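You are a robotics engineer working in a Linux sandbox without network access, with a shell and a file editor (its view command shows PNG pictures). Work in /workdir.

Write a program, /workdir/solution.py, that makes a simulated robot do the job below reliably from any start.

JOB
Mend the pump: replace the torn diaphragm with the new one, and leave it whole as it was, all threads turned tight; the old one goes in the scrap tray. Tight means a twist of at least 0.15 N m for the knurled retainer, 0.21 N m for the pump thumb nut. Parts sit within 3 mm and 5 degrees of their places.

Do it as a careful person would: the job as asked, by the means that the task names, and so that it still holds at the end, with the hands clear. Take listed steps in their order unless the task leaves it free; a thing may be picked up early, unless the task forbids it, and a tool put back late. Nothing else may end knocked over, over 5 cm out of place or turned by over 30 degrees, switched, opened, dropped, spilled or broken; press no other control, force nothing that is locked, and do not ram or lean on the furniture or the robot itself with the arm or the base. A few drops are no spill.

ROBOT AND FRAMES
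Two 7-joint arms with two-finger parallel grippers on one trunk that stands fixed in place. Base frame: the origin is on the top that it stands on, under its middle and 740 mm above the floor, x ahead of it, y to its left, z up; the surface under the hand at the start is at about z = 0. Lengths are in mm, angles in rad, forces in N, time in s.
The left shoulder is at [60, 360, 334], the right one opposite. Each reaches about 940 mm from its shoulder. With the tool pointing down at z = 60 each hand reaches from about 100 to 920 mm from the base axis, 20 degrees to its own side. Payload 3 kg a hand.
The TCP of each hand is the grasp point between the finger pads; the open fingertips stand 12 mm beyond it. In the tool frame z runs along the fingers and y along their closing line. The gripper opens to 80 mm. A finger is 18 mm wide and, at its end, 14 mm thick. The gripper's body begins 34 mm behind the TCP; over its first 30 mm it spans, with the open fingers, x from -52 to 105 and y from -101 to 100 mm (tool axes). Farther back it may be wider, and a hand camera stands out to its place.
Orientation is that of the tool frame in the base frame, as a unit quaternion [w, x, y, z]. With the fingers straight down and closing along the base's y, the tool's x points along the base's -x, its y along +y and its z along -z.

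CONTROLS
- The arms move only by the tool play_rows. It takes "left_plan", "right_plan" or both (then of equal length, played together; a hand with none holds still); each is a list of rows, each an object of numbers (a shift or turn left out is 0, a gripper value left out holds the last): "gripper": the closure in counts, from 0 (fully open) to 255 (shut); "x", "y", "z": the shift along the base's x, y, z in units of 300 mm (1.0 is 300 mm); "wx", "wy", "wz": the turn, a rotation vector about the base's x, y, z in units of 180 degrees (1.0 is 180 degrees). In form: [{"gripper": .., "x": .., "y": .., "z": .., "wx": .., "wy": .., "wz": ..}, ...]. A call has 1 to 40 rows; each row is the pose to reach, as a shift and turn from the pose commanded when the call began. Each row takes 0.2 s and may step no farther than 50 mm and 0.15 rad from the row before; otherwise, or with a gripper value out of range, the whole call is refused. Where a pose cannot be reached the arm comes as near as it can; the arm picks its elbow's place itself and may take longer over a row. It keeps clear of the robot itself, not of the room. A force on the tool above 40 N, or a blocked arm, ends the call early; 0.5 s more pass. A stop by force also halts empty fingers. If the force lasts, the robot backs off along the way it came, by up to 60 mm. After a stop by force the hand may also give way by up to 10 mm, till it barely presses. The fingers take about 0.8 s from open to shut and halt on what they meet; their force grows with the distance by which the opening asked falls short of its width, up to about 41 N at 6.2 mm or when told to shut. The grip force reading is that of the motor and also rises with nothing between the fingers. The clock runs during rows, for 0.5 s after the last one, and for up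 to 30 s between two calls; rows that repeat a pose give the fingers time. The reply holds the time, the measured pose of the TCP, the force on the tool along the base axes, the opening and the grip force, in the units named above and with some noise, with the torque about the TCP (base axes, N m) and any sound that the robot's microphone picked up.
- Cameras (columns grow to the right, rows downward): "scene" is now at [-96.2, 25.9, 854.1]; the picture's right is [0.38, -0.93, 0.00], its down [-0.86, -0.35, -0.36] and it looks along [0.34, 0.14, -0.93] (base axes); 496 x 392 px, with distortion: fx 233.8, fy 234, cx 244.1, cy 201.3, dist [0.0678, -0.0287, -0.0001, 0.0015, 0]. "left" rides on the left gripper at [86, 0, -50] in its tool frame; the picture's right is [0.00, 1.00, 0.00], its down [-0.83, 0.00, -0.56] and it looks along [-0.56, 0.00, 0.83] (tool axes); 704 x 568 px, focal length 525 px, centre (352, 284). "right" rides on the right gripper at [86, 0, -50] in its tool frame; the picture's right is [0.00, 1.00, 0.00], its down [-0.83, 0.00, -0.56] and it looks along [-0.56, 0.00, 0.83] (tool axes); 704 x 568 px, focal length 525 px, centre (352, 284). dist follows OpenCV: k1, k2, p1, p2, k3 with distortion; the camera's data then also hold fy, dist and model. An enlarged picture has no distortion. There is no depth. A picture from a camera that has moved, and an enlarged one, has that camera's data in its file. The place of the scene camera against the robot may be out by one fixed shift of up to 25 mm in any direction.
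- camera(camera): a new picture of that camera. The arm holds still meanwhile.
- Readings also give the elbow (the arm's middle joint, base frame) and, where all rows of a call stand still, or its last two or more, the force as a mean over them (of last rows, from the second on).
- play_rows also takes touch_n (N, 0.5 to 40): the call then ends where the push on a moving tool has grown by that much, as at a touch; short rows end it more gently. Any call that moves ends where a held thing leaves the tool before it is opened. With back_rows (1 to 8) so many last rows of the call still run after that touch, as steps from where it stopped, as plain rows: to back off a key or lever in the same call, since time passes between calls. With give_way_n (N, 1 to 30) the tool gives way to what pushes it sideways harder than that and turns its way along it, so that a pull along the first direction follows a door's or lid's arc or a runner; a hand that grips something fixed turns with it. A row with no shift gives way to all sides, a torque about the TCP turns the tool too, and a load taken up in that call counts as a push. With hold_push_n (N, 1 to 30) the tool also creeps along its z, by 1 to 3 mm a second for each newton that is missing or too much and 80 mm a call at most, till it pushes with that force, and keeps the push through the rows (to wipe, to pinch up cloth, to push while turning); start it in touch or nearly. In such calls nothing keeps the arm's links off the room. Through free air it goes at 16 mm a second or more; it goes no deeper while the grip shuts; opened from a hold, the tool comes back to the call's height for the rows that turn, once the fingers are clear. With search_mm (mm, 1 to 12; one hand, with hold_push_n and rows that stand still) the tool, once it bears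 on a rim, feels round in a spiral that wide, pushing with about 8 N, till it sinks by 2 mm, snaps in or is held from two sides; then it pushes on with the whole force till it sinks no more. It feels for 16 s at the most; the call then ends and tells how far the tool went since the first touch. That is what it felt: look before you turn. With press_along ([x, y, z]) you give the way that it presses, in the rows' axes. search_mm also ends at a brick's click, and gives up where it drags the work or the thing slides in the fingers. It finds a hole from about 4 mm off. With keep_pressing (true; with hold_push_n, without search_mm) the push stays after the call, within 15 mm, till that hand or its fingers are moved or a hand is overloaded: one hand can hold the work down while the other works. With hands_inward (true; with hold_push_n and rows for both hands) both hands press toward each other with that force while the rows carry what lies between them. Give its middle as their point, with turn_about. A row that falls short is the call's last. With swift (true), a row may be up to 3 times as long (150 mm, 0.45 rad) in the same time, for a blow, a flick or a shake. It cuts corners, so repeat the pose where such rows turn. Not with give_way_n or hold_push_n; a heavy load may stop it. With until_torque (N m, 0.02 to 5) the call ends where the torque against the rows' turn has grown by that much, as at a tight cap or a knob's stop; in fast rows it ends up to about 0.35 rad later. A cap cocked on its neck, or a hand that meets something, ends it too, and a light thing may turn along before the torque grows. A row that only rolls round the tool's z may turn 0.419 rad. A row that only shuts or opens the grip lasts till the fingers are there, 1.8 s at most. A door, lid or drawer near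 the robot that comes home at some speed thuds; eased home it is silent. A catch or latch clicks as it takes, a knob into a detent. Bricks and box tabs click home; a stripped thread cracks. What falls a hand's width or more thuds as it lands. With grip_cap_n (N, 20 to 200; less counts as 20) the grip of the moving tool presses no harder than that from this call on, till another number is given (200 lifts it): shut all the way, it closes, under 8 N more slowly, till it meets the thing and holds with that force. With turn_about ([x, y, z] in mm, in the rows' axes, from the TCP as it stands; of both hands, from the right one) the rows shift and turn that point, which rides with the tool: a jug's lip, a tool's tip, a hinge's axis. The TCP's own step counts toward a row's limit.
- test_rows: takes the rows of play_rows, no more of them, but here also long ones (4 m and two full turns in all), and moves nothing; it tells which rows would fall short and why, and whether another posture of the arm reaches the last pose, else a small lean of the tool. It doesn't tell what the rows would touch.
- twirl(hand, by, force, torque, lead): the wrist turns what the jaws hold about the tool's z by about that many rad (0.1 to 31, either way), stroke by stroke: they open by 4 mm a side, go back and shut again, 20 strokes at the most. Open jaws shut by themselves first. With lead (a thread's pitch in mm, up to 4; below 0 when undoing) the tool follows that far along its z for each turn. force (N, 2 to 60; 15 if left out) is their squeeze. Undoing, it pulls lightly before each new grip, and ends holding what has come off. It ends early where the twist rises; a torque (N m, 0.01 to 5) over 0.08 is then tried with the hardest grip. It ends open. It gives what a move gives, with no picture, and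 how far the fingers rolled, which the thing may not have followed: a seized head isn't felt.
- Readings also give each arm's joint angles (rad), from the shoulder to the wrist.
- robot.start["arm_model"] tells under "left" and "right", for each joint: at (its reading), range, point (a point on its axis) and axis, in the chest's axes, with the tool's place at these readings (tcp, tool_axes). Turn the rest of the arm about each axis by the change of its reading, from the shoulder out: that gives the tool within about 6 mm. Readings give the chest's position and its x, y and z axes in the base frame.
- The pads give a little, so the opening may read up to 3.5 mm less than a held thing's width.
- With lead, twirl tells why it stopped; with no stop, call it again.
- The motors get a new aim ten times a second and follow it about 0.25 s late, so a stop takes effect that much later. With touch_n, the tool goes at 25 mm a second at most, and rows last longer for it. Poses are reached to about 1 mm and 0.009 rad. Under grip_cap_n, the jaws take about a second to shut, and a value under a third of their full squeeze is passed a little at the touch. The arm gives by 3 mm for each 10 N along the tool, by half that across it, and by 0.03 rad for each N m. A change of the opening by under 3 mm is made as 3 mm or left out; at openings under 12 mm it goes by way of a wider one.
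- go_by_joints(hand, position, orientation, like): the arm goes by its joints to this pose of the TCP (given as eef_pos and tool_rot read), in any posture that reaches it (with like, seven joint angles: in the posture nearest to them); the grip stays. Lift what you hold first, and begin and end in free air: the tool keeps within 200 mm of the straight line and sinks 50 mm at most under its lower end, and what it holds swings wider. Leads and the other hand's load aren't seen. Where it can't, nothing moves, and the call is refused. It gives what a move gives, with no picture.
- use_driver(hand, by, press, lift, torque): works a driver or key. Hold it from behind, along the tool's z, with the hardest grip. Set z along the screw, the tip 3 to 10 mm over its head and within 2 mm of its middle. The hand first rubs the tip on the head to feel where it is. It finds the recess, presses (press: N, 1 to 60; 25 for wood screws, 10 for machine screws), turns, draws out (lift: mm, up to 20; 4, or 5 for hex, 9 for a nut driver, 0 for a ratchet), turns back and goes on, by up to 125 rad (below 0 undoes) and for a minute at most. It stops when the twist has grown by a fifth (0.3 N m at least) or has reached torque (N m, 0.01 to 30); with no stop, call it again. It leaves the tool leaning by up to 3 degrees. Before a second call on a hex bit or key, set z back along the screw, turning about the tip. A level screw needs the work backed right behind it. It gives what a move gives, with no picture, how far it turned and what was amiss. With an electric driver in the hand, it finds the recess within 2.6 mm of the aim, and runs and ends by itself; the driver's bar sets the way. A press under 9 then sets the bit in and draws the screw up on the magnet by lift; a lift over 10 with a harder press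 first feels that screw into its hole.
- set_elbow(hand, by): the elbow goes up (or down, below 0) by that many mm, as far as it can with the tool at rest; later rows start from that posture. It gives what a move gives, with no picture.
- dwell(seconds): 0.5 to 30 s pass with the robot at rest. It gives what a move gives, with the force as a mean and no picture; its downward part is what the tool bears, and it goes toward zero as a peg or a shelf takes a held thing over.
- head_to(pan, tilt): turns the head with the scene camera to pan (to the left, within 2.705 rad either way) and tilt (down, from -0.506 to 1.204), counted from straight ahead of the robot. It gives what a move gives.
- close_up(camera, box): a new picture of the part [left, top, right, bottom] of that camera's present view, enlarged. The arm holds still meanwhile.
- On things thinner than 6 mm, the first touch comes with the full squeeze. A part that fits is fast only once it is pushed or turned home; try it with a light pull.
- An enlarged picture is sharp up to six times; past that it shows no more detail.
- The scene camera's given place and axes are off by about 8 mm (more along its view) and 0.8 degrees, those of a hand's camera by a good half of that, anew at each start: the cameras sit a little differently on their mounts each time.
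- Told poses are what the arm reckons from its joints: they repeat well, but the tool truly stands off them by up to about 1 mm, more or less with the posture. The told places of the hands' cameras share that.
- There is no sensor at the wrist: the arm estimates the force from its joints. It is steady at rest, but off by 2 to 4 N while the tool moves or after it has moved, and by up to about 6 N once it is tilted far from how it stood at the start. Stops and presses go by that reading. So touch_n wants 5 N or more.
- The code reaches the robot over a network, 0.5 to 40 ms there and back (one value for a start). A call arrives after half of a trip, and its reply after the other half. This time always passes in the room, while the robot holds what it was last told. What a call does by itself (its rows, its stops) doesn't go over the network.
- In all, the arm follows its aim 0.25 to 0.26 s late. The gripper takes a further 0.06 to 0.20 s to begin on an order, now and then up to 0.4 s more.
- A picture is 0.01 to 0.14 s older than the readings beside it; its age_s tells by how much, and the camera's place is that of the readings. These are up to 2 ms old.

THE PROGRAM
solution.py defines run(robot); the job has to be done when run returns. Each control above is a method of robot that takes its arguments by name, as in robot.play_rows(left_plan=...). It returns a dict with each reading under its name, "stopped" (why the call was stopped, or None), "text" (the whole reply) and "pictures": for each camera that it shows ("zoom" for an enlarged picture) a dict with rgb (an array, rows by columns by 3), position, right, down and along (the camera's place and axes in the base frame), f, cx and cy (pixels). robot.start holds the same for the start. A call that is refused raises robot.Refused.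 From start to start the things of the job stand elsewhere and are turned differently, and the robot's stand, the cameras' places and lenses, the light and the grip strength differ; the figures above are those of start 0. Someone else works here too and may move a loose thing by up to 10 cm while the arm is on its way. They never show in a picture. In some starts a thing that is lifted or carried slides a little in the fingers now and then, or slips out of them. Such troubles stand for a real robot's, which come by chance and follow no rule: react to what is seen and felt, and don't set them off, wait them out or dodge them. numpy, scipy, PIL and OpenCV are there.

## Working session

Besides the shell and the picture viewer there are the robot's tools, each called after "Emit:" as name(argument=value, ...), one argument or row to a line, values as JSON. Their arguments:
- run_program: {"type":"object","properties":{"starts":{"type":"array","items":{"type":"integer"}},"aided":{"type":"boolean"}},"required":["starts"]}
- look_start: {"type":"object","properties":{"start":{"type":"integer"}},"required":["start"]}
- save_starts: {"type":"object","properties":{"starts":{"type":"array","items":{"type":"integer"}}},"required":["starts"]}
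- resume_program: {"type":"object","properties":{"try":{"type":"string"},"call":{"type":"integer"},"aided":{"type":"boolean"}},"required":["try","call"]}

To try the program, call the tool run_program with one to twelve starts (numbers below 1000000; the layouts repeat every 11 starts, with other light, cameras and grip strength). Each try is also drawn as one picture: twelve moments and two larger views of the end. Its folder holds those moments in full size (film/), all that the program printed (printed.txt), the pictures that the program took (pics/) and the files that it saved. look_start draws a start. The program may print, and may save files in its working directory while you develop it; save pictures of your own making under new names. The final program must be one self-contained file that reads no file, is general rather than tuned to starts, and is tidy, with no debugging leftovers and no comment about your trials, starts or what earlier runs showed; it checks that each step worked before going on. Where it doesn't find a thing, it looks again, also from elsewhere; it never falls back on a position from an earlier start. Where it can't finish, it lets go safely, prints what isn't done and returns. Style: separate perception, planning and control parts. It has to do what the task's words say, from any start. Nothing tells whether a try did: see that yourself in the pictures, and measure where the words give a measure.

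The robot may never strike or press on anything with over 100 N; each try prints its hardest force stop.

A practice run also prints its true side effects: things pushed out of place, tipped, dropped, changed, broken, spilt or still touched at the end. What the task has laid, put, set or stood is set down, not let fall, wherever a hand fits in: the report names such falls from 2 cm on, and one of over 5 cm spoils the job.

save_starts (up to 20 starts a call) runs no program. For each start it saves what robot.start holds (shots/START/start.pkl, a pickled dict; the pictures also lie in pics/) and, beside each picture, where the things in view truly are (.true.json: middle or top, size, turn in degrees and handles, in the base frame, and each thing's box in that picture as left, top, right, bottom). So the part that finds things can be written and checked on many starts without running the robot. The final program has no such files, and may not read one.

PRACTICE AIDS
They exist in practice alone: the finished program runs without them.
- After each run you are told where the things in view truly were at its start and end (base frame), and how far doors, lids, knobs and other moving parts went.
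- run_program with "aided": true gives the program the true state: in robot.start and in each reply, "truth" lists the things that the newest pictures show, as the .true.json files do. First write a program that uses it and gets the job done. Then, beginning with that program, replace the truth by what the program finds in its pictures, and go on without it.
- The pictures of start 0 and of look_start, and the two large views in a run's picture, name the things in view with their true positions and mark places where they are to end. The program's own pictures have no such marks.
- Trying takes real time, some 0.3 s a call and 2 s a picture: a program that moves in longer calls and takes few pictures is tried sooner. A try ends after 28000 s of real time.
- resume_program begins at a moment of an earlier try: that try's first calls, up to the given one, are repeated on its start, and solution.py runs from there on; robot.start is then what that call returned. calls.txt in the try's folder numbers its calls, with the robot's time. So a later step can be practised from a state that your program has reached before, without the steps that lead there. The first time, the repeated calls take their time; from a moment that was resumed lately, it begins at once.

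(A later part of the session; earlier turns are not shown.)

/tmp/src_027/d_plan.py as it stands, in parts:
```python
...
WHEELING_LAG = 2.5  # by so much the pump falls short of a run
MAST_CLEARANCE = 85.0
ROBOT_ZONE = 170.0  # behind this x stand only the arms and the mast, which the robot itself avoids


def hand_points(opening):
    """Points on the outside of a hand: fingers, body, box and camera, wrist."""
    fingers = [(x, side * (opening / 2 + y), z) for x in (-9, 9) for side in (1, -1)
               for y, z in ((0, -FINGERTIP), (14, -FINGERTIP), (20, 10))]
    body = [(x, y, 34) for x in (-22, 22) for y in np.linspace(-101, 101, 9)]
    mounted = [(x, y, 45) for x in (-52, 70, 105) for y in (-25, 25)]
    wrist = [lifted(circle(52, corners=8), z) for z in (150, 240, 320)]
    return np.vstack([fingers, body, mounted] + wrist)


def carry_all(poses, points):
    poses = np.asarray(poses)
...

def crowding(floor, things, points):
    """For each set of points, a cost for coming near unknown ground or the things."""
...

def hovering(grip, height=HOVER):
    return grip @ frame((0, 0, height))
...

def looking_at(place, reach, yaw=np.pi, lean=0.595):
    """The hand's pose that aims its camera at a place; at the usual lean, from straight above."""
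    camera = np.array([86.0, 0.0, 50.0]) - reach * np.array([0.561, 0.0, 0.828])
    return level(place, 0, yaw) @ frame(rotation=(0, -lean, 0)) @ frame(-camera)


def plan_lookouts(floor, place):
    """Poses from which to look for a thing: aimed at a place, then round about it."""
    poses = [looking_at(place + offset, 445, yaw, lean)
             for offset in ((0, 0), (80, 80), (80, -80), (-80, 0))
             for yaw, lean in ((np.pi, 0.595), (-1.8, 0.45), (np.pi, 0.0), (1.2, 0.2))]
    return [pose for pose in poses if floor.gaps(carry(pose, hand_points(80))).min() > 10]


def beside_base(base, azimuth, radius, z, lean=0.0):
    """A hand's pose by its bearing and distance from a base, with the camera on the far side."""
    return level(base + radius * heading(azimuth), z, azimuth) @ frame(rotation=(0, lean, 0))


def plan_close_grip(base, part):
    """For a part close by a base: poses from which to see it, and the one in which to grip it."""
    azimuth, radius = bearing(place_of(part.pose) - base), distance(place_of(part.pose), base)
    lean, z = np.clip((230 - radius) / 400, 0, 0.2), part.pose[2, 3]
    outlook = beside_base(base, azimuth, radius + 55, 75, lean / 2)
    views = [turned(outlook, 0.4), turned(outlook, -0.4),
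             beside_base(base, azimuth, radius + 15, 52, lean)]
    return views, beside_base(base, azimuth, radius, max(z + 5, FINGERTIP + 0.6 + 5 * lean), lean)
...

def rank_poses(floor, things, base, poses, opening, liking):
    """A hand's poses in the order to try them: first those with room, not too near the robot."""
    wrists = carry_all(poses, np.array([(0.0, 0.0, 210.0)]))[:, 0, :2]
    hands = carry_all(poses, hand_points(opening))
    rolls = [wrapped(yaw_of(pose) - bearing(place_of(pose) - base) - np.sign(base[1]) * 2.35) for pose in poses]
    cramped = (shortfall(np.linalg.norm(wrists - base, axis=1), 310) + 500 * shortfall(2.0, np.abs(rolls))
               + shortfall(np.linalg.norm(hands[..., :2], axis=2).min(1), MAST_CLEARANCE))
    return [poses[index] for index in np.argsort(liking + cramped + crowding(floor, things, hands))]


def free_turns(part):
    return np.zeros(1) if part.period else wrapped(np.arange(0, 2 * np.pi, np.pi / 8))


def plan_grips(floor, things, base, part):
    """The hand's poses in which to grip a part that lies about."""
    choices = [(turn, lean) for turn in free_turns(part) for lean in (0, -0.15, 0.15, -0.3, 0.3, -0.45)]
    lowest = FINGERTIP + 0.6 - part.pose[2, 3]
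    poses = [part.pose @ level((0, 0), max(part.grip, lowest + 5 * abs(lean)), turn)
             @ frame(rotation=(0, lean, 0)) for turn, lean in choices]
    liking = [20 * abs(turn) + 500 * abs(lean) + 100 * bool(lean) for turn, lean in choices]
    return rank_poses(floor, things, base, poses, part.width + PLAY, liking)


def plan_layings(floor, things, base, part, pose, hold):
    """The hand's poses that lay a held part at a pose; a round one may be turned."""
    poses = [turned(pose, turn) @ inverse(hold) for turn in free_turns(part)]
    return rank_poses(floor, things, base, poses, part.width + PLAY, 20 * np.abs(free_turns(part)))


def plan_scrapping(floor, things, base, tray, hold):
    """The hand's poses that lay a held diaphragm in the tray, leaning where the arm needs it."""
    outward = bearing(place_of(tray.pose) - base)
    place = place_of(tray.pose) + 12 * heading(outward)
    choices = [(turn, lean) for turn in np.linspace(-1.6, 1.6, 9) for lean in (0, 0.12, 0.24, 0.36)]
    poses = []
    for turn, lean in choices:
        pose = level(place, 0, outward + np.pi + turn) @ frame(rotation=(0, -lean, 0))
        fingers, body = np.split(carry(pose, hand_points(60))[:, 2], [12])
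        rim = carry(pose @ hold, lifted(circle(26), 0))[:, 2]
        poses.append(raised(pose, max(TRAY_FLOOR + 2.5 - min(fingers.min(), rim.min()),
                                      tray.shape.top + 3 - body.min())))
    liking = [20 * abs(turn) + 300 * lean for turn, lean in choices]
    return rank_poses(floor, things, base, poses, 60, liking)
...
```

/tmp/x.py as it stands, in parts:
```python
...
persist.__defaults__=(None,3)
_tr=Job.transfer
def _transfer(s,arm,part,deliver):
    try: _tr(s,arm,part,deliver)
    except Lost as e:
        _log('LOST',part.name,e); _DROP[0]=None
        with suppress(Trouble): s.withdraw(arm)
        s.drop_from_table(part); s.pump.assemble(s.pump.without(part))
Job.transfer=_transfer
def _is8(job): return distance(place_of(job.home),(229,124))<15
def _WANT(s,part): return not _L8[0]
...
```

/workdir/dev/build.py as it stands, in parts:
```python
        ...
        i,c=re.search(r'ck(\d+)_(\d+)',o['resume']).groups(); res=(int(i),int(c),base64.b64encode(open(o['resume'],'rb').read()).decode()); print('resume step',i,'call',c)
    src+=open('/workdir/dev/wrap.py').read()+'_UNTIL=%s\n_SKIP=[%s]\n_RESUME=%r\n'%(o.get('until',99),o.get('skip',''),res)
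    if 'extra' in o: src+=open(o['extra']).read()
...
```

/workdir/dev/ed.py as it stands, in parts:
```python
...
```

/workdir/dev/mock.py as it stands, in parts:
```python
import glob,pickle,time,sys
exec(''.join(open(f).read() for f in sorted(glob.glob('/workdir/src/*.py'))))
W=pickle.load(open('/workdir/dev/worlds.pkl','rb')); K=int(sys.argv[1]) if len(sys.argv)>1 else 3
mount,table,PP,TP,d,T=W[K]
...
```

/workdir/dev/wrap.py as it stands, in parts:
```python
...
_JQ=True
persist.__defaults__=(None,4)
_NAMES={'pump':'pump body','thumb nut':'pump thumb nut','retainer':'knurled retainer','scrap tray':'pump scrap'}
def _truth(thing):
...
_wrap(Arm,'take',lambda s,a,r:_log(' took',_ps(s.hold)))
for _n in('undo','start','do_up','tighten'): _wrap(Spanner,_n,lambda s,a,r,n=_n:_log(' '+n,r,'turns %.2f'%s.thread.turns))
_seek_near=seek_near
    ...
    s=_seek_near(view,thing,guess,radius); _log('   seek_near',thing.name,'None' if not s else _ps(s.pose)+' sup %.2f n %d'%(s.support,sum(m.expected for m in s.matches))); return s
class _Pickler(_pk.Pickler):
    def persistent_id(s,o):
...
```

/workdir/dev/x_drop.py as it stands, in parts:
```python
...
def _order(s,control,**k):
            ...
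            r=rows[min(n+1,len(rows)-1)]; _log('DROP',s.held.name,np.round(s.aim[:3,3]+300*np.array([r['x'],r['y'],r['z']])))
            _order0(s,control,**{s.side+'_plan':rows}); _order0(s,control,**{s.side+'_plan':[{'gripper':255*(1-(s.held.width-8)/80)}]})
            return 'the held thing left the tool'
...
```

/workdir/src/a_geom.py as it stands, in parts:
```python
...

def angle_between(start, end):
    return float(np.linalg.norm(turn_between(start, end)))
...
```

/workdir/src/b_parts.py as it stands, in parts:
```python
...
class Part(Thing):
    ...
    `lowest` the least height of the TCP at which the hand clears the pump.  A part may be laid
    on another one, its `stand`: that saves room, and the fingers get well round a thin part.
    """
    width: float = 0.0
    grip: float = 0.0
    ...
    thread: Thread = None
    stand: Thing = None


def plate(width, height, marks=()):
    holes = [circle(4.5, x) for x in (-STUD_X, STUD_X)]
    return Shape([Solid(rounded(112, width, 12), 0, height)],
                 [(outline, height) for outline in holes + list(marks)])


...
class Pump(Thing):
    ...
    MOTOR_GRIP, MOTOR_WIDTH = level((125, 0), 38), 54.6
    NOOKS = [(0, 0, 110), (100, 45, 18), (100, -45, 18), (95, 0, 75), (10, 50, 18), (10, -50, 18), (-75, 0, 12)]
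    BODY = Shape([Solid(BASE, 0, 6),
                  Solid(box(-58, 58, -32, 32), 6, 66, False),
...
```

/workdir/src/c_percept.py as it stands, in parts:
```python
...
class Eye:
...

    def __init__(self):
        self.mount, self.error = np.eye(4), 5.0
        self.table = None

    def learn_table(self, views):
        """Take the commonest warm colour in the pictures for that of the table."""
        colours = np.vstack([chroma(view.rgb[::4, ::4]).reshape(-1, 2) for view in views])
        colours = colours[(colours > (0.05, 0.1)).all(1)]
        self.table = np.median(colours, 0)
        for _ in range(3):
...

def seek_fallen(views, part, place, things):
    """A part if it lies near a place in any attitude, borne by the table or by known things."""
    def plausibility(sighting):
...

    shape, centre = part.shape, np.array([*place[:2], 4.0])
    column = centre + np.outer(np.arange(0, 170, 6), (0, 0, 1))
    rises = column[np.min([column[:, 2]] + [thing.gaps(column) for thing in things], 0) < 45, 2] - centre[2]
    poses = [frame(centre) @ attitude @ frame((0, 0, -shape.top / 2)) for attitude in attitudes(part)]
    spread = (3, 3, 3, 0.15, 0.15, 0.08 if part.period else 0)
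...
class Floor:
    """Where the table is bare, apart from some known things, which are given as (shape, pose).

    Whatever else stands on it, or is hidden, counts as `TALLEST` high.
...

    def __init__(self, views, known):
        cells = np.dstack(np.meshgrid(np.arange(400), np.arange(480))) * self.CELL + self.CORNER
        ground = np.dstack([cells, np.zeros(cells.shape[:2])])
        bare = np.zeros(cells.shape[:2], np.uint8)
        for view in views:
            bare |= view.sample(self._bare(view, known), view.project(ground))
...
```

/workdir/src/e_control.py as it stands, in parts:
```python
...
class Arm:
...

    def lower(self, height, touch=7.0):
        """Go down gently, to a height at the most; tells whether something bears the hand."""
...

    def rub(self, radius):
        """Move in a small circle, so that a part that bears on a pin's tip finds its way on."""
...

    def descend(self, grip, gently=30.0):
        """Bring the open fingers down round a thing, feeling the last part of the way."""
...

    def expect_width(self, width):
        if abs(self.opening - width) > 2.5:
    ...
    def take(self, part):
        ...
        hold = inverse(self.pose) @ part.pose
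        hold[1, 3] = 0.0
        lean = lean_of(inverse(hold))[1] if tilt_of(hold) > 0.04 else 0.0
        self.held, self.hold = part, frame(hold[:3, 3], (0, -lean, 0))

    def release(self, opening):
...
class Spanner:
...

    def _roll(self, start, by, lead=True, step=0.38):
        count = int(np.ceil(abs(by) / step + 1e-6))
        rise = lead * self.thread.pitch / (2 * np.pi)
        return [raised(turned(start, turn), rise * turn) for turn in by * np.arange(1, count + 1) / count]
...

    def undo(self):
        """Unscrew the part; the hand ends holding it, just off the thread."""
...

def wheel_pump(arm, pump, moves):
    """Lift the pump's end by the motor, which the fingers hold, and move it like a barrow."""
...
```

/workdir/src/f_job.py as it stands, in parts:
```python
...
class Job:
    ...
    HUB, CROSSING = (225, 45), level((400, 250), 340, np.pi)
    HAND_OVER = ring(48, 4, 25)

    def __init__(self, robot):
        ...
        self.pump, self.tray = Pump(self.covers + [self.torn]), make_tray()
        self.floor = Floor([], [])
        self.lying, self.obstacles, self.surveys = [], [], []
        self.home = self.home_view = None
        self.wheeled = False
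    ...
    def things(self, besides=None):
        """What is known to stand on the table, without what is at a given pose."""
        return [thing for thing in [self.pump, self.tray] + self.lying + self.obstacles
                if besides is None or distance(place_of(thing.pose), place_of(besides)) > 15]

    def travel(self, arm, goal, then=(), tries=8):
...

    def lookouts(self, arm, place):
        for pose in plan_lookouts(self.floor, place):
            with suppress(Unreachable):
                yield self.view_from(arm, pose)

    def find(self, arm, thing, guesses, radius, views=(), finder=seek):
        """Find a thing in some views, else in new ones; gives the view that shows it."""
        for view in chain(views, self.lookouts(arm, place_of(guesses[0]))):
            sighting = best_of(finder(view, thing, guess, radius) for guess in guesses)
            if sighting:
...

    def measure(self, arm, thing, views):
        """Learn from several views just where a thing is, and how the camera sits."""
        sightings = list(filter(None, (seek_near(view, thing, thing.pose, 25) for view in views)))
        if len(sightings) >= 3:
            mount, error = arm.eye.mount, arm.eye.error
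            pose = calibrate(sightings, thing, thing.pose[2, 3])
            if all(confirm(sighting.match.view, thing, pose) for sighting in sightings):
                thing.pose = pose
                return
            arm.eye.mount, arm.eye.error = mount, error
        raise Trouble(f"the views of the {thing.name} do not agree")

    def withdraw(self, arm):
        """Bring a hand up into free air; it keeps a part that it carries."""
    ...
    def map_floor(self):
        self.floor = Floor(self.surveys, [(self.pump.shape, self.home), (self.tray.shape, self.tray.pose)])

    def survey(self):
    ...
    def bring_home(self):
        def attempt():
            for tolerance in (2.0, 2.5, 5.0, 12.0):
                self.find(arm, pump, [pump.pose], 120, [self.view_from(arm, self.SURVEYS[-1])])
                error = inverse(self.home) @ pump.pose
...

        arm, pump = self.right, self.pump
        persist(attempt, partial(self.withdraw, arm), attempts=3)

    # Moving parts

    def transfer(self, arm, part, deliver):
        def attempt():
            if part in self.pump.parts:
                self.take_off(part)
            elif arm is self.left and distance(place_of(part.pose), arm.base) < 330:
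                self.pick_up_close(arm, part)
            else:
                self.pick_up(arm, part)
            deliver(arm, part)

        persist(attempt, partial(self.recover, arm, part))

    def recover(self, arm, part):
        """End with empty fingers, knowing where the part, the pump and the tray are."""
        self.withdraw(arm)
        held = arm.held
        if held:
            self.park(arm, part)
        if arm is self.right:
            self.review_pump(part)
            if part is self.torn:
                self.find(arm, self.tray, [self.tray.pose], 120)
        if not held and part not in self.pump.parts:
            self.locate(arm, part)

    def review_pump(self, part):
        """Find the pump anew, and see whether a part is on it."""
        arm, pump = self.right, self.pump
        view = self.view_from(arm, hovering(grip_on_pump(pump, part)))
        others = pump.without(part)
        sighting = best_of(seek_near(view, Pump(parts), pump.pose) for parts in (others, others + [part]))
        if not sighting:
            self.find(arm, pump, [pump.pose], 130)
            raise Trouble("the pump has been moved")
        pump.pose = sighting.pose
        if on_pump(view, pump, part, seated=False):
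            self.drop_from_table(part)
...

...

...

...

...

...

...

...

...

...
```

```bash
cd /workdir; cat > /tmp/e1.py <<'E'
import sys; sys.path.insert(0,'/workdir/dev')
from ed import *
S='/workdir/src/'
edit(S+'a_geom.py',
('''def angle_between(''','''def pitch_of(pose):
    """How far a pose's z axis leans toward x."""
    return float(np.arctan2(pose[0, 2], pose[2, 2]))


def angle_between('''))
edit(S+'b_parts.py',
('''    on another one, its `stand`: that saves room, and the fingers get well round a thin part.
''','''    on another one, its `stand`: that saves room, and the fingers get well round a thin part.
    It is `astray` if it lies where no hand of the robot has laid it.
'''),
('''    stand: Thing = None

''','''    stand: Thing = None
    astray: bool = False

    @property
    def middle(self):
        return carry(self.pose, (0, 0, self.shape.top / 2))

'''),
('''    NOOKS = [(0, 0, 110), (100, 45, 18), (100, -45, 18), (95, 0, 75), (10, 50, 18), (10, -50, 18), (-75, 0, 12)]
''','''    NOOKS = lifted([(0, 0), (100, 45), (100, -45), (95, 0), (10, 50), (10, -50), (-75, 0)], 0)
'''))
edit(S+'c_percept.py',
('''def seek_fallen(views, part, place, things):
''','''def heights_over(things, place, within):
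    """The heights over a place that come within some distance of the table or of a thing."""
    column = np.array([(place[0], place[1], z) for z in range(4, 175, 6)], float)
    return column[np.min([column[:, 2] - 5] + [thing.gaps(column) for thing in things], 0) < within, 2]


def seek_fallen(views, part, place, things):
'''),
('''    shape, centre = part.shape, np.array([*place[:2], 4.0])
    column = centre + np.outer(np.arange(0, 170, 6), (0, 0, 1))
    rises = column[np.min([column[:, 2]] + [thing.gaps(column) for thing in things], 0) < 45, 2] - centre[2]
''','''    shape, centre = part.shape, np.array([place[0], place[1], 4.0])
    rises = heights_over(things, place, 42) - centre[2]
'''),
('''    """Where the table is bare, apart from some known things, which are given as (shape, pose).
''','''    """Where the table is bare, apart from known things.
'''),
('''    def __init__(self, views, known):
        cells = np.dstack(np.meshgrid(np.arange(400), np.arange(480))) * self.CELL + self.CORNER
        ground = np.dstack([cells, np.zeros(cells.shape[:2])])
        bare = np.zeros(cells.shape[:2], np.uint8)
''','''    def __init__(self):
        self.map = np.full((560, 400), -250.0, np.float32)

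    def note(self, views, known):
        """Add what some views show; the known things are given as (shape, pose)."""
        cells = np.dstack(np.indices(self.map.shape)[::-1]) * self.CELL + self.CORNER
        ground = np.dstack([cells, np.zeros(self.map.shape)])
        bare = (self.map > 0).astype(np.uint8)
'''))
P=S+'d_plan.py'
edit(P,
('''MAST_CLEARANCE = 85.0
''','''LEANS = (-0.85, 0.48)  # so far a hand on the table may lean from its camera, and toward it
MAST_CLEARANCE = 85.0
'''),
('''

def hand_points(opening):
    """Points on the outside of a hand: fingers, body, box and camera, wrist."""
    fingers = [(x, side * (opening / 2 + y), z) for x in (-9, 9) for side in (1, -1)
               for y, z in ((0, -FINGERTIP), (14, -FINGERTIP), (20, 10))]
    body = [(x, y, 34) for x in (-22, 22) for y in np.linspace(-101, 101, 9)]
    mounted = [(x, y, 45) for x in (-52, 70, 105) for y in (-25, 25)]
    wrist = [lifted(circle(52, corners=8), z) for z in (150, 240, 320)]
    return np.vstack([fingers, body, mounted] + wrist)
''','''CAMERA, CAMERA_AXIS = np.array([86.0, 0.0, 50.0]), np.array([-0.561, 0.0, -0.828])
PALM = Shape([Solid(box(-22, 22, -101, 101), 34, 150), Solid(box(-52, -22, -15, 15), 46, 150),
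              Solid(box(70, 105, -25, 25), 45, 150)])


def finger_points(opening):
    return np.array([(x, side * (opening / 2 + y), z) for x in (-9, 9) for side in (1, -1)
                     for y, z in ((0, -FINGERTIP), (14, -FINGERTIP), (20, 10))])


def palm_points():
    """Points on the outside of a hand's body, of its box and camera, and of the wrist."""
    body = [(x, y, 34) for x in (-22, 22) for y in np.linspace(-101, 101, 9)]
    mounted = [(x, y, 45) for x in (-52, 70, 105) for y in (-25, 25)]
    return np.vstack([body, mounted] + [lifted(circle(52, corners=8), z) for z in (150, 240, 320)])


def hand_points(opening):
    return np.vstack([finger_points(opening), palm_points()])
'''))
between(P,'def crowding(','def hovering(','''def floor_gap(floor, points):
    return np.where(points[..., 0] > ROBOT_ZONE, floor.gaps(points), np.inf).min(-1)


def table_gap(pose, opening):
    """How far a hand may still sink before it is too near the table."""
    return min(carry(pose, finger_points(opening))[:, 2].min() - 0.6, carry(pose, palm_points())[:, 2].min() - 5)


def nearness(gap):
    return 4 * shortfall(gap, 10) + 200 * shortfall(gap, 4)


def crowding(floor, things, points):
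    """For each set of points, a cost for coming near unknown ground or the things."""
    return shortfall(floor_gap(floor, points), 20) + sum(nearness(thing.gaps(points).min(-1)) for thing in things)


''')
between(P,'def looking_at(','def beside_base(','''def looking_at(place, reach, yaw=np.pi, lean=0.595):
    """The hand's pose that aims its camera at a place; at the usual lean, from straight above."""
    return leaning(level(place, 0, yaw), -lean) @ frame(-CAMERA - reach * CAMERA_AXIS)


def with_room(floor, poses):
    return [pose for pose in poses if floor.gaps(carry(pose, hand_points(80))).min() > 10]


def plan_lookouts(floor, place):
    """Poses from which to look for a thing: aimed at a place, then round about it."""
    return with_room(floor, [looking_at(place + offset, 445, yaw, lean)
                             for yaw, lean in ((np.pi, 0.595), (-1.8, 0.45), (np.pi, 0.0), (1.2, 0.2))
                             for offset in ((0, 0), (130, 60), (60, -140), (-90, 0))])


def plan_close_looks(floor, pump, base, point):
    """Poses from which to see a point from several sides, the near ones first."""
    facing = bearing(base - point[:2])
    sides = ((0, 0.595), (1.3, 0.1), (-1.3, 0.1), (0, 0.1), (2.3, 0.1), (-2.3, 0.1), (1.3, 0.595), (-1.3, 0.595))
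    poses = [raised(looking_at(point, reach, facing + turn, lean), point[2])
             for reach in (290, 445) for turn, lean in sides]
    return with_room(floor, [pose for pose in poses if pump.shows(point, carry(pose, CAMERA))])


''')
between(P,'def rank_poses(','def plan_scrapping(','''def rank_poses(floor, things, base, poses, opening, liking):
    """A hand's poses in the order to try them: first those with room, not too near the robot."""
    wrists = carry_all(poses, np.array([(0.0, 0.0, 210.0)]))[:, 0, :2]
    hands = carry_all(poses, hand_points(opening))
    edges = np.vstack([carry(thing.pose, thing.shape.points[::5]) for thing in things])
    rolls = [wrapped(yaw_of(pose) - bearing(place_of(pose) - base) - np.sign(base[1]) * 2.35) for pose in poses]
    cramped = (shortfall(np.linalg.norm(wrists - base, axis=1), 310) + 500 * shortfall(2.0, np.abs(rolls))
               + shortfall(np.linalg.norm(hands[..., :2], axis=2).min(1), MAST_CLEARANCE))
    crowded = (crowding(floor, things, hands) + 200 * shortfall(floor_gap(floor, hands), 0)
               + nearness(PALM.gaps(carry_all(inverse(poses), edges)).min(1)))
    return [poses[index] for index in np.argsort(liking + cramped + crowded)]


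def plan_grips(floor, things, base, part):
    """The hand's poses in which to grip a part that lies about, square to it where they can.

    The fingers always close across the part's axis; the hand may lean about their closing line.
    """
    opening, half = part.width + PLAY, part.shape.top / 2
    if part.period:
        turns, slides, leans, dislike = (0, np.pi), (0, -33, 33), np.linspace(-0.3, 0.3, 7), 600
    else:
        turns, slides, leans, dislike = np.pi / 8 * np.arange(-7, 9), (0,), np.pi / 30 * np.arange(-30, 30), 20
    poses, liking = [], []
    for turn, slide, lean in product(turns, slides, leans) if part.astray else product(turns, [0], [0]):
        pose = leaning(part.pose @ level((slide, 0), half, turn), lean) @ frame((0, 0, part.grip - half))
        rise = max(0.0, -table_gap(pose, opening))
        if tilt_of(pose) < -LEANS[0] and rise < 8:
            poses.append(raised(pose, rise))
            liking.append(dislike * abs(turn) + 40 * abs(slide) + 3000 * abs(lean) + 30 * rise ** 2)
    if not poses:
        raise Lost(f"the {part.name} lies so that no hand can grip it")
    return rank_poses(floor, things, base, poses, opening, liking)


def plan_layings(floor, things, base, part, spot, hold):
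    """The hand's poses that lay a held part on a spot, as upright as the hand can hold it."""
    hand = leaning(np.eye(4), np.clip(-pitch_of(hold), *LEANS))
    x, y, _ = carry(hand @ hold, (0, 0, part.shape.top / 2))
    hand = shifted(hand, (-x, -y, -carry(hand @ hold, part.shape.points)[:, 2].min()))
    turns = np.pi / 8 * np.arange(-7, 9)
    poses = [turned(spot, turn - yaw_of(hand @ hold)) @ hand for turn in turns]
    return rank_poses(floor, things, base, poses, part.width + PLAY, (3000 if part.period else 20) * np.abs(turns))


''')
edit(P,('''def free_turns''','''def free_turns''') ) if 'def free_turns' in open(P).read() else None
edit(P,
('''        pose = level(place, 0, outward + np.pi + turn) @ frame(rotation=(0, -lean, 0))
        fingers, body = np.split(carry(pose, hand_points(60))[:, 2], [12])
        rim = carry(pose @ hold, lifted(circle(26), 0))[:, 2]
        poses.append(raised(pose, max(TRAY_FLOOR + 2.5 - min(fingers.min(), rim.min()),
                                      tray.shape.top + 3 - body.min())))
''','''        pose = leaning(level(place, 0, outward + np.pi + turn), -lean)
        fingers, palm, rim = (carry(pose, points)[:, 2].min() for points in
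                              (finger_points(60), palm_points(), carry(hold, lifted(circle(26), 0))))
        poses.append(raised(pose, max(TRAY_FLOOR + 2.5 - min(fingers, rim), tray.shape.top + 3 - palm)))
'''),
('''    return level(base + radius * heading(azimuth), z, azimuth) @ frame(rotation=(0, lean, 0))
''','''    return leaning(level(base + radius * heading(azimuth), z, azimuth), lean)
'''),
('''    if distance(place_of(start), place_of(goal)) < 15 and start[2, 3] > goal[2, 3] - 15 \\
            and np.linalg.norm(turn_between(start, goal)) < 0.2:
''','''    if (distance(place_of(start), place_of(goal)) < 15 and start[2, 3] > goal[2, 3] - 15
            and angle_between(start, goal) < 0.2):
'''))
C=S+'e_control.py'
between(C,'    def lower(self','    def rub(','''    def lower(self, goal, touch=7.0):
        """Go down gently, as far as to a pose at the most; tells whether something bears the hand."""
        while self.aim[2, 3] > goal[2, 3] + 0.01:
            if self.play(self.path_through([goal], 2.0)[:40], touch_n=touch) and not self._yields(-2.0):
                return True
        return self.pose[2, 3] - self.aim[2, 3] > 1.5

''')
between(C,'    def descend(self','    def expect_width(','''    def descend(self, grip, gently=30.0, spare=1.5):
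        """Bring the open fingers round a thing, feeling the last part of the way.

        They may end `spare` mm short.
        """
        self.move([hovering(grip, gently)])
        if self.lower(grip, touch=9.0):
            if self.pose[2, 3] > grip[2, 3] + spare:
                raise Trouble("the fingers met something on their way down")
            self.play([at_height(self.aim, self.pose[2, 3] + 0.5)])

''')
edit(C,
('''        hold[1, 3] = 0.0
        lean = lean_of(inverse(hold))[1] if tilt_of(hold) > 0.04 else 0.0
        self.held, self.hold = part, frame(hold[:3, 3], (0, -lean, 0))
''','''        lean = pitch_of(hold) if tilt_of(hold) > 0.04 else 0.0
        backward = part.period > np.pi and hold[0, 0] < 0
        self.held, self.hold = part, turned(frame(hold[:3, 3] * (1, 0, 1), (0, lean, 0)), np.pi * backward)
'''),
('''    def _roll(self, start, by, lead=True, step=0.38):
        count = int(np.ceil(abs(by) / step + 1e-6))
''','''    def _roll(self, start, by, lead=True):
        count = int(np.ceil(abs(by) / 0.38 + 1e-6))
'''))
between(C,'    def undo(self','def wheel_pump(','''    def _stroke(self, start, by, **limit):
        """Take a new grip and turn the part."""
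        arm, grip = self.arm, self._grip(start)
        steps = self._reach_round(grip) + [self.part.width - arm.SQUEEZE]
        if limit:
            arm.play(steps)
            steps = []
        if not arm.play(steps + self._roll(grip, by), **limit):
            self._follow(by)
        arm.expect_width(self.part.width)
        self.thread.turns = float(np.clip(self.thread.turns - by / (2 * np.pi), 0, self.thread.length))

    def undo(self):
        """Unscrew the part; the hand ends holding it, just off the thread."""
        thread = self.thread
        for _ in range(int((thread.turns + 4) * 2 * np.pi / thread.sweep)):
            self._stroke(-thread.sweep, thread.sweep)
            if thread.turns < 1.2 and self.arm.pulls_free():
                thread.turns = 0.0
                return
        raise Trouble(f"the {self.part.name} does not come off")

    def start(self, entry):
        """Set the held part on the tip of its thread and turn it; tells whether it has taken."""
        arm, thread = self.arm, self.thread
        arm.move([raised(entry, 12)])
        if not arm.lower(raised(entry, -7)):
            raise Trouble(f"the {self.part.name} did not meet its thread")
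        arm.rub(1.3)
        arm.lower(raised(entry, -7))
        arm.play(self._roll(arm.aim, -thread.sweep))
        if arm.pulls_free():
            arm.move([raised(arm.aim, 9)])
            return False
        thread.turns = thread.sweep / (2 * np.pi)
        return True

    def do_up(self):
        """Screw the part down till it has stood more than the twist asked in four strokes running.

        The twist is read as what falls away when the fingers open.
        """
        arm, thread, twists = self.arm, self.thread, [0.0] * 4
        while thread.turns < thread.length - 1:
            self._stroke(0, -thread.sweep)
        for _ in range(30):
            self._stroke(0.75 - thread.sweep / 2, -1.5, until_torque=0.6)
            loaded = arm.twist
            arm.play([self.part.width + 10])
            twists = twists[1:] + [loaded - arm.twist]
            if np.mean(twists) >= thread.torque + 0.02 and min(twists) > thread.torque / 3:
                return
        raise Trouble(f"the {self.part.name} does not get tight")


def slip_on(arm, entry):
    """Lower the held part over the tips of its pins; tells whether it went."""
    arm.move([raised(entry, 12)])
    if arm.lower(raised(entry, -4)):
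        arm.rub(1.0)
        if arm.lower(raised(entry, -4)):
            arm.move([raised(entry, 14)])
            return False
    return True


''')
J=S+'f_job.py'
edit(J,
('''    HAND_OVER = ring(48, 4, 25)
''','''    HAND_OVER_ROOM, TUMBLING_ROOM = ring(48, 4, 25), ring(75, 4, 25)
'''),
('''        self.floor = Floor([], [])
        self.lying, self.obstacles, self.surveys = [], [], []
''','''        self.floor = Floor()
        self.lying, self.obstacles, self.surveys, self.failed_grips = [], [], [], []
'''),
('''        """What is known to stand on the table, without what is at a given pose."""
        return [thing for thing in [self.pump, self.tray] + self.lying + self.obstacles
                if besides is None or distance(place_of(thing.pose), place_of(besides)) > 15]
''','''        """What is known to stand on the table, without the parts at a given pose."""
        return [self.pump, self.tray] + self.obstacles + [
            part for part in self.lying
            if besides is None or distance(place_of(part.pose), place_of(besides)) > 15]
'''),
('''    def lookouts(self, arm, place):
        for pose in plan_lookouts(self.floor, place):
            with suppress(Unreachable):
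                yield self.view_from(arm, pose)

    def find(self, arm, thing, guesses, radius, views=(), finder=seek):
        """Find a thing in some views, else in new ones; gives the view that shows it."""
        for view in chain(views, self.lookouts(arm, place_of(guesses[0]))):
''','''    def views_from(self, arm, poses):
        for pose in poses:
            with suppress(Unreachable):
                yield self.view_from(arm, pose)

    def find(self, arm, thing, guesses, radius, views=(), finder=seek):
        """Find a thing in some views, else in new ones; gives the view that shows it."""
        for view in chain(views, self.views_from(arm, plan_lookouts(self.floor, place_of(guesses[0])))):
'''),
('''        self.floor = Floor(self.surveys, [(self.pump.shape, self.home), (self.tray.shape, self.tray.pose)])
''','''        self.floor = Floor()
        self.floor.note(self.surveys, [(self.pump.shape, self.home), (self.tray.shape, self.tray.pose)])
'''),
('''            for tolerance in (2.0, 2.5, 5.0, 12.0):
''','''            for tolerance in tolerances:
'''),
('''        arm, pump = self.right, self.pump
        persist(attempt, partial(self.withdraw, arm), attempts=3)
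''','''        arm, pump, tolerances = self.right, self.pump, iter((2, 2.5, 5, 12, 20, 30))
        persist(attempt, partial(self.withdraw, arm))
'''))
between(J,'    def measure(self','    def withdraw(','''    def measure(self, arm, thing, views):
        """Learn from several views just where a thing is, and how the camera sits."""
        mount, error, pose = arm.eye.mount, arm.eye.error, thing.pose
        for _ in range(2):
            sightings = list(filter(None, (seek_near(view, thing, pose, 25) for view in views)))
            pose = calibrate(sightings, thing, pose[2, 3]) if sightings else pose
        if sum(bool(confirm(view, thing, pose)) for view in views) < 3:
            arm.eye.mount, arm.eye.error = mount, error
            raise Trouble(f"the views of the {thing.name} do not agree")
        thing.pose = pose

''')
between(J,'    def transfer(self','    def take_off(','''    def transfer(self, arm, part, deliver):
        def attempt():
            if part in self.pump.parts:
                self.take_off(part)
            elif part is self.torn and self.tray.holds(part.middle):
                return
            elif arm is self.left and distance(place_of(part.pose), arm.base) < 330:
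                self.pick_up_close(arm, part)
            else:
                self.pick_up(arm, part)
            deliver(arm, part)

        persist(attempt, partial(self.recover, arm, part), attempts=16)

    def recover(self, arm, part):
        """End with empty fingers, knowing where the part, the pump and the tray are."""
        self.withdraw(arm)
        held = arm.held
        if held:
            self.park(arm, part)
        if arm is self.right:
            self.review_pump(part)
            if part is self.torn:
                self.find(arm, self.tray, [self.tray.pose], 120)
        if not held and part not in self.pump.parts:
            self.locate(arm, part)

    def review_pump(self, part):
        """Find the pump anew, unless something hides it, and see whether a part is on it."""
        arm, pump = self.right, self.pump
        view = self.view_from(arm, hovering(grip_on_pump(pump, part)))
        others = pump.without(part)
        pumps = [Pump(others), Pump(others + [part])]
        sighting = best_of(seek_near(view, each, pump.pose) for each in pumps)
        if not sighting:
            lookout = self.view_from(arm, self.SURVEYS[-1])
            sighting = best_of(seek(lookout, each, pump.pose, 130) for each in pumps)
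        if sighting:
            shift, pump.pose = distance(place_of(sighting.pose), place_of(pump.pose)), sighting.pose
            if shift > 15:
                raise Trouble("the pump has been moved")
        if on_pump(view, pump, part, seated=False):
            self.forget(part)
            pump.assemble(others + [part])
        elif part in pump.parts:
            part.pose = at_height(pump.seat_of(part), 0)
            pump.assemble(others)

    def forget(self, part):
        self.lying = [other for other in self.lying if other is not part]

    def suspects(self, arm, part):
        """Places at which a part may lie that has gone astray, the likeliest first."""
        def allowed(points):
            weights = np.where(self.floor.gaps(points) > 0, 1.0, 0.4)
            for place in places:
                weights[np.linalg.norm(points[..., :2] - place, axis=-1) < 30] = 0
            return weights

        last, places = level(place_of(part.pose), 0, yaw_of(part.pose)), []
        nooks = list(carry(self.pump.pose, Pump.NOOKS)[:, :2]) + [place_of(other.pose) for other in self.lying]
        nooks.sort(key=partial(distance, place_of(last)))
        for view in self.views_from(arm, plan_lookouts(self.floor, place_of(last))):
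            for thing in [self.pump] + self.lying:
                view.cover(thing.shape, thing.pose)
            hint = hints(view, part, last, 330, allowed)[0]
            for place in [place_of(hint.pose)] * int(hint.support > 0.1) + nooks[:3]:
                if all(distance(place, other) > 20 for other in places):
                    places.append(place)
                    yield place
            del nooks[:3]

    def search(self, arm, part):
        """Look closely at one place after the other for a part; gives the views that show it."""
        things, best, showing = self.things(), Sighting(None, 0.42, []), None
        for place in self.suspects(arm, part):
            point = np.r_[place, heights_over(things, place, 0).max() + 12]
            views = list(islice(self.views_from(arm, plan_close_looks(self.floor, self.pump, arm.base, point)), 3))
            sighting = seek_fallen(views, part, place, things) if len(views) > 1 else best
            if sighting.support > best.support:
                best, showing = sighting, views
            if best.support > 0.6:
                break
        if not showing:
            raise Lost(f"the {part.name} is nowhere to be seen")
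        part.pose = best.pose
        return showing

    def locate(self, arm, part):
        """Find a part that has fallen or been moved, and the room round it."""
        self.forget(part)
        if arm is self.left and part.pose[1, 3] > self.CROSSING[1, 3]:
            views = [self.find(arm, part, [at_height(part.pose, z) for z in self.BOARD_LEVELS], 200)]
        else:
            views = self.search(arm, part)
        part.astray = True
        self.lying.append(part)
        self.floor.note(views, [(thing.shape, thing.pose) for thing in self.things()])

''')
between(J,'    def pick_up(self','    def pick_up_close(','''    def pick_up(self, arm, part):
        def failed(grip):
            return any(distance(grip[:3, 3], other[:3, 3]) < 10 and angle_between(grip, other) < 0.2
                       for other in self.failed_grips)

        grips = plan_grips(self.floor, self.things(part.pose), arm.base, part)
        grip = self.approach(arm, sorted(grips, key=failed))
        arm.play([part.width + PLAY])
        if not part.astray:
            grip = inverse(part.pose) @ grip
            self.expect(arm.look(), part)
            grip = part.pose @ grip
        self.failed_grips.append(grip)
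        self.lift(arm, part, grip, HOVER if part.astray else 30)

''')
between(J,'    def lift(self','    def fetch(','''    def lift(self, arm, part, grip, gently):
        arm.descend(grip, gently, spare=min(6.0, FINGERTIP + part.shape.top - part.grip - 3))
        arm.grasp(part.width)
        arm.take(part)
        self.forget(part)
        self.failed_grips, part.astray = [], False
        self.withdraw(arm)

    def lay(self, arm, part, pose, resting):
        """Lower a part to where it rests at this height with the hand at this pose, and let go."""
        arm.move([raised(pose, 14)])
        arm.lower(raised(pose, -min(resting + 4, table_gap(pose, part.width + PLAY))))
        early = arm.pose[2, 3] - pose[2, 3]
        if early > 11:
            self.obstacles.append(Thing("something", part.shape, part.colour, 0, pose @ arm.hold))
            part.stand = None
            raise Trouble(f"something is in the way of the {part.name}")
        part.pose = level(place_of(arm.pose @ arm.hold), resting if early > -2.5 else 0,
                          yaw_of(arm.pose @ arm.hold))
        arm.release(part.width + PLAY)
        self.lying.append(part)

    def spot_for(self, part, askew):
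        """Where to lay a part; one that is held askew needs room for the hand to lean."""
        if part.stand in self.lying and not askew and not part.stand.astray:
            return raised(part.stand.pose, part.stand.shape.top)
        stand, things = self.spare.stand, self.things()
        if stand in self.lying:
            things.append(Thing("hand-over", self.HAND_OVER_ROOM, GREY, 0, stand.pose))
        room = self.TUMBLING_ROOM if askew else self.HAND_OVER_ROOM if part is stand else part.shape
        return plan_spot(self.floor, things, part, room)

    def park(self, arm, part):
        """Lay a part aside.  One that is held too far askew is set on its edge and left to tip."""
        spot = self.spot_for(part, tilt_of(arm.hold) > 0.35)
        if arm is self.left and arm.aim[1, 3] > self.CROSSING[1, 3]:
            self.travel(arm, self.CROSSING)
        pose = self.approach(arm, plan_layings(self.floor, self.things(spot), arm.base, part, spot, arm.hold))
        self.lay(arm, part, pose, spot[2, 3])
        arm.move([raised(arm.aim, 25), hovering(pose)])
        if tilt_of(pose @ arm.hold) > 0.15:
            raise Trouble(f"the {part.name} may not stand upright yet")
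        self.expect(arm.look(), part)
        if arm is self.left:
            part.pose = turned(part.pose, yaw_of(spot) - yaw_of(part.pose))

    def scrap(self, arm, part):
        things = [thing for thing in self.things() if thing is not self.tray]
        poses = plan_scrapping(self.floor, things, arm.base, self.tray, arm.hold)
        pose = inverse(self.tray.pose) @ self.approach(arm, poses, 2 * HOVER)
        lookout = arm.aim
        self.expect(arm.look(), self.tray)
        pose = self.tray.pose @ pose
        arm.move([raised(pose, 50), raised(pose, 14)])
        arm.lower(pose)
        part.pose = level(place_of(arm.pose @ arm.hold), TRAY_FLOOR)
        arm.release(part.width + PLAY)
        self.lying.append(part)
        arm.move([raised(pose, 50), lookout])
        view = arm.look()
        self.expect(view, self.tray)
        self.expect(view, part, 25)
        if not self.tray.holds(part.middle):
            raise Trouble(f"the {part.name} is not in the tray")

''')
edit(J,
('''            if tilt_of(arm.hold) > 0.1:
                raise Trouble(f"the {part.name} is held askew")
''','''            if angle_between(np.eye(4), arm.hold) > 0.1 or abs(arm.hold[0, 3]) > 8:
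                raise Trouble(f"the {part.name} is held askew")
'''),
('''            if not arm.lower(goal - 5, touch=12.0):
''','''            if not arm.lower(at_height(arm.aim, goal - 5), touch=12.0):
'''),
('''            spanner = Spanner(arm, nut, pump.seat_of(nut))
            if not spanner.tighten():
                spanner.do_up()
''','''            Spanner(arm, nut, pump.seat_of(nut)).do_up()
'''))
E
python3 /tmp/e1.py; grep -n "free_turns\|height_at\|drop_from\|lookouts(" src/*.py dev/*.py | cut -c1-140; cat dev/mock.py
```

```text
src/d_plan.py:58:def plan_lookouts(floor, place):
src/d_plan.py:158:def free_turns(part):
src/d_plan.py:164:    choices = [(turn, lean) for turn in free_turns(part) for lean in (0, -0.15, 0.15, -0.3, 0.3, -0.45)]
src/d_plan.py:174:    poses = [turned(pose, turn) @ inverse(hold) for turn in free_turns(part)]
src/d_plan.py:175:    return rank_poses(floor, things, base, poses, part.width + PLAY, 20 * np.abs(free_turns(part)))
src/f_job.py:83:    def lookouts(self, arm, place):
src/f_job.py:84:        for pose in plan_lookouts(self.floor, place):
src/f_job.py:90:        for view in chain(views, self.lookouts(arm, place_of(guesses[0]))):
src/f_job.py:236:            self.drop_from_table(part)
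src/f_job.py:244:        self.drop_from_table(part)
src/f_job.py:251:            part.pose = at_height(part.pose, TRAY_FLOOR if self.tray.height_at(place)
src/f_job.py:252:                                  else max(thing.height_at(place) for thing in self.things()))
src/f_job.py:255:    def drop_from_table(self, part):
src/f_job.py:303:        self.drop_from_table(part)
src/f_job.py:353:        if not self.tray.height_at(place_of(part.pose)):
dev/x_stat.py:2:def plan_lookouts(floor,place): return _pl(floor,place)[:3]
dev/x_stat.py:10:        s.drop_from_table(part); s.pump.assemble(s.pump.without(part))
import glob,pickle,time,sys
exec(''.join(open(f).read() for f in sorted(glob.glob('/workdir/src/*.py'))))
W=pickle.load(open('/workdir/dev/worlds.pkl','rb')); K=int(sys.argv[1]) if len(sys.argv)>1 else 3
mount,table,PP,TP,d,T=W[K]
class Robot:
    class Refused(Exception): pass
    def __init__(s):
        s.start=pickle.load(open('/workdir/shots/%d/start.pkl'%K,'rb')); s.t=0; s.n=0
        s.P={h:frame(s.start[h+'_eef_pos'],Rotation.from_quat(np.roll(s.start[h+'_tool_rot'],-1)).as_rotvec()) for h in('left','right')}; s.w={'left':80,'right':80}; s.tw=0
    def rep(s,stop=None):
        r={'stopped':stop,'text':'every row is in reach','t':s.t}
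        for h,P in s.P.items():
            H=P@Arm.TOOL; az=bearing(place_of(H)-BASES[h]); q=wrapped((az-yaw_of(H)+np.pi)*(1 if h=='right' else -1),-0.785)
            r.update({h+'_eef_pos':P[:3,3].tolist(),h+'_tool_rot':np.roll(Rotation.from_matrix(P[:3,:3]).as_quat(),1).tolist(),h+'_opening':s.w[h],h+'_torque':[0,0,s.tw],h+'_joint angles':[0]*6+[q]})
        return r
    def play_rows(s,**k):
        h='left' if 'left_plan' in k else 'right'; rows=k[h+'_plan']; assert 1<=len(rows)<=40,len(rows); P0=prev=s.P[h]; s.n+=1
        for r in rows:
            P=np.eye(4); P[:3,3]=P0[:3,3]+300*np.array([r.get(a,0) for a in'xyz']); P[:3,:3]=cv2.Rodrigues(np.pi*np.array([r.get(a,0.) for a in('wx','wy','wz')]))[0]@P0[:3,:3]
            w=turn_between(prev,P); a=np.linalg.norm(w); dd=distance(P[:3,3],prev[:3,3]); assert dd<=50,dd
            assert a<=0.15 or (a<0.419 and np.hypot(*w[:2])<0.01 and dd<1),(w,dd)
            prev=P; s.t+=0.2
            if 'gripper' in r: s.w[h]=80*(1-r['gripper']/255)
        if len(rows)==1: s.tw=s.tw+0.13 if s.w[h]==0 else 0
        s.P[h]=P; s.t+=0.5; return s.rep()
    def test_rows(s,**k): assert len(list(k.values())[0])<=40; return s.rep()
    def go_by_joints(s,hand,position,orientation,like): s.P[hand]=frame(position,Rotation.from_quat(np.roll(orientation,-1)).as_rotvec()); s.t+=2; return s.rep()
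    def camera(s,camera):
        s.pics=getattr(s,'pics',0)+1; p,_=pickle.load(open(d+'/survey%s.pkl'%'AB'[s.pics%2==0],'rb')); return {'pictures':{camera:p}}
def seek_near(view,thing,guess,radius=12): return Sighting(guess,1,Match(view,0,0,0,0))
def seek(view,thing,guess,radius,avoid=()): return Sighting(TP if thing.name=='scrap tray' else guess,1,None)
def first_sight(view,thing,guess,radius): view.eye.mount=mount; return Sighting(PP if thing.name=='pump' else level((200,490),20),1,None)
def calibrate(s,thing,h): return thing.pose
def confirm(*a): return True
def in_hand(view,p,hold): return hold
Job.find.__defaults__=((),seek)
Arm.expect_width=lambda s,w:None; Arm._check_hold=lambda s:None
def lower(s,h,touch=7):
    f=sys._getframe(1); n=f.f_code.co_name
    z={'descend':h,'scrap':h,'slip_on':h,'start':h+4,'push_home':h+5,'lay':f.f_locals.get('pose',np.eye(4))[2,3]}[n]
    s.move([at_height(s.aim,z)],2.0); return z>h
Arm.lower=lower
Arm.pulls_free=lambda s: sys._getframe(1).f_code.co_name=='undo' and sys._getframe(1).f_locals['thread'].turns<0.1
R=Robot(); job=Job(R)
for name,step in job.steps():
    t=time.time(); step(); print('%-45s t %.0f calls %d cpu %.1f'%(name,R.t,R.n,time.time()-t),np.round(job.right.aim[:3,3]))
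job.finish(); print(R.t,R.pics)Traceback (most recent call last):
  File "/tmp/e1.py", line 4, in <module>
    edit(S+'a_geom.py',
    ~~~~^^^^^^^^^^^^^^^
    ('''def angle_between(''','''def pitch_of(pose):
    ^^^^^^^^^^^^^^^^^^^^^^^^^^^^^^^^^^^^^^^^^^^^^^^^
    ...<3 lines>...
    
    
    def angle_between('''))
    ^^^^^^^^^^^^^^^^^^^^^^^
  File "/workdir/dev/ed.py", line 2, in edit
    p='/workdir/'+p; s=open(p).read()
                       ~~~~^^^
FileNotFoundError: [Errno 2] No such file or directory: '/workdir//workdir/src/a_geom.py'
```

```bash
cd /workdir; cp -r src /tmp/src_mid; sed -i "s#^S='/workdir/src/'#S='src/'#; /free_turns''') ) if/d" /tmp/e1.py; python3 /tmp/e1.py; grep -n "free_turns\|height_at\|drop_from" src/*.py | cut -c1-140
python3 - <<'E'
import sys; sys.path.insert(0,'/workdir/dev')
from ed import *
edit('dev/mock.py',("Sighting(guess,1,Match(view,0,0,0,0))","Sighting(guess,1,[])"),("def calibrate(s,thing,h): return thing.pose","def calibrate(s,thing,h): return thing.pose"),
("def lower(s,h,touch=7):\n","def lower(s,g,touch=7):\n    h=g[2,3]\n"),("s.move([at_height(s.aim,z)],2.0)","s.move([at_height(g,z)],2.0)"),
("if len(rows)==1: s.tw=s.tw+0.13 if s.w[h]==0 else 0","s.tw=0.3 if 'until_torque' in k else 0"))
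edit('dev/wrap.py',("('undo','start','do_up','tighten')","('undo','start','do_up')"),("persist.__defaults__=(None,4)\n",""),
("class _Pickler(","""_seek_fallen=seek_fallen
def seek_fallen(views,part,place,things):
    s=_seek_fallen(views,part,place,things); _log(' FALLEN',part.name,len(views),np.round(place),_ps(s.pose),'mid',np.round(carry(s.pose,(0,0,part.shape.top/2)),1),'sup %.2f'%s.support,'tint %.2f'%np.mean([v.coloured(part.colour,carry(s.pose,part.shape.core)) for v in views]),[(t.get('centre'),t.get('yaw'),t.get('tilt')) for t in _TRUTH.get(_NAMES.get(part.name,part.name),[])]); return s
_hints=hints
def hints(view,thing,guess,radius,allowed=None):
    h=_hints(view,thing,guess,radius,allowed)
    if allowed: _log(' HINT',_ps(h[0].pose),'%.2f'%h[0].support)
    return h
class _Pickler("""))
E
python3 dev/mock.py 3
```

```text
bring the pump within reach                   t 43 calls 20 cpu 1.0 [213. 108. 230.]
take off the thumb nut                        t 133 calls 46 cpu 1.7 [ 288. -100.   95.]
take off the thumb nut                        t 222 calls 71 cpu 1.5 [ 344. -160.   95.]
take off the pump head                        t 243 calls 82 cpu 1.8 [ 400. -120.   94.]
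take off the head gasket                      t 264 calls 93 cpu 0.1 [ 400. -120.  105.]
take off the valve plate                      t 285 calls 104 cpu 0.1 [ 400. -120.  117.]
take off the chamber plate                    t 306 calls 115 cpu 0.1 [ 400. -120.  130.]
take off the retainer                         t 414 calls 153 cpu 1.4 [ 520. -180.   95.]
scrap the torn diaphragm                      t 437 calls 164 cpu 0.1 [123. -73. 176.]
fetch the new diaphragm                       t 516 calls 191 cpu 0.8 [ 400. -430.  330.]
fit the new diaphragm                         t 542 calls 205 cpu 0.1 [213. 108. 165.]
fit the retainer                              t 660 calls 253 cpu 0.2 [213. 108. 179.]
fit the chamber plate                         t 689 calls 267 cpu 0.1 [213. 108. 179.]
fit the valve plate                           t 716 calls 281 cpu 0.1 [213. 108. 191.]
fit the head gasket                           t 742 calls 294 cpu 0.1 [213. 108. 192.]
fit the pump head                             t 768 calls 307 cpu 0.1 [213. 108. 205.]
fit the thumb nut                             t 867 calls 343 cpu 0.2 [192. 147. 226.]
fit the thumb nut                             t 969 calls 380 cpu 0.1 [234.  70. 226.]
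check the twist of the thumb nut              t 998 calls 397 cpu 0.1 [192. 147. 226.]
check the twist of the thumb nut              t 1026 calls 414 cpu 0.1 [234.  70. 226.]
put the pump back in its place                t 1065 calls 431 cpu 0.2 [293. 170. 400.]
1069.9000000000833 59
```

```bash
cd /workdir; python3 - <<'E'
import sys; sys.path.insert(0,'/workdir/dev')
from ed import *
edit('dev/x_drop.py',("; _order0(s,control,**{s.side+'_plan':[{'gripper':255*(1-(s.held.width-8)/80)}]})","; s.opening=s.held.width-8"))
open('/workdir/dev/x_drop.py','a').write('''_tr=Job.transfer
def _transfer(s,arm,part,deliver):
    try: _tr(s,arm,part,deliver); _log('DONE',part.name)
    except Lost as e:
        _log('LOST',part.name,e); _DROP[0]=None
        with suppress(Trouble): s.withdraw(arm)
        s.forget(part); s.pump.assemble(s.pump.without(part))
Job.transfer=_transfer
''')
E
cp dev/x_drop.py /tmp/x.py; cat >> /tmp/x.py <<'E'
_P=1.0; _MAXDROPS=1
_take1=Arm.take
def _take2(s,part):
    _take1(s,part)
    if _DROP[0] is not None: _DROP[0]=int(_RNG[0].integers(5,24))
Arm.take=_take2
E
python3 dev/build.py dev until=3 extra=/tmp/x.py; cat dev/lg.sh
```

```text
91697 bytes
#!/bin/bash
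# lg.sh run from to  (regex), compact log view
sed -n "/$2/,/$3/p" /workdir/runs/$1/log.txt | grep -v "seek_near\|camera" | sed -e 's/stopped in row \([0-9]*\) ([a-z]* hand): /STOP\1 /' -e 's/the force on the tool changed by as much as was asked.*/touch/' -e 's/the torque.*/torque/' -e 's/ \[\([-0-9.]*, \)\{6\}[-0-9.]*\]//' -e 's/  */ /g' -e 's/ play / /' -e 's/, / /g' | cut -c1-${4:-170}
```

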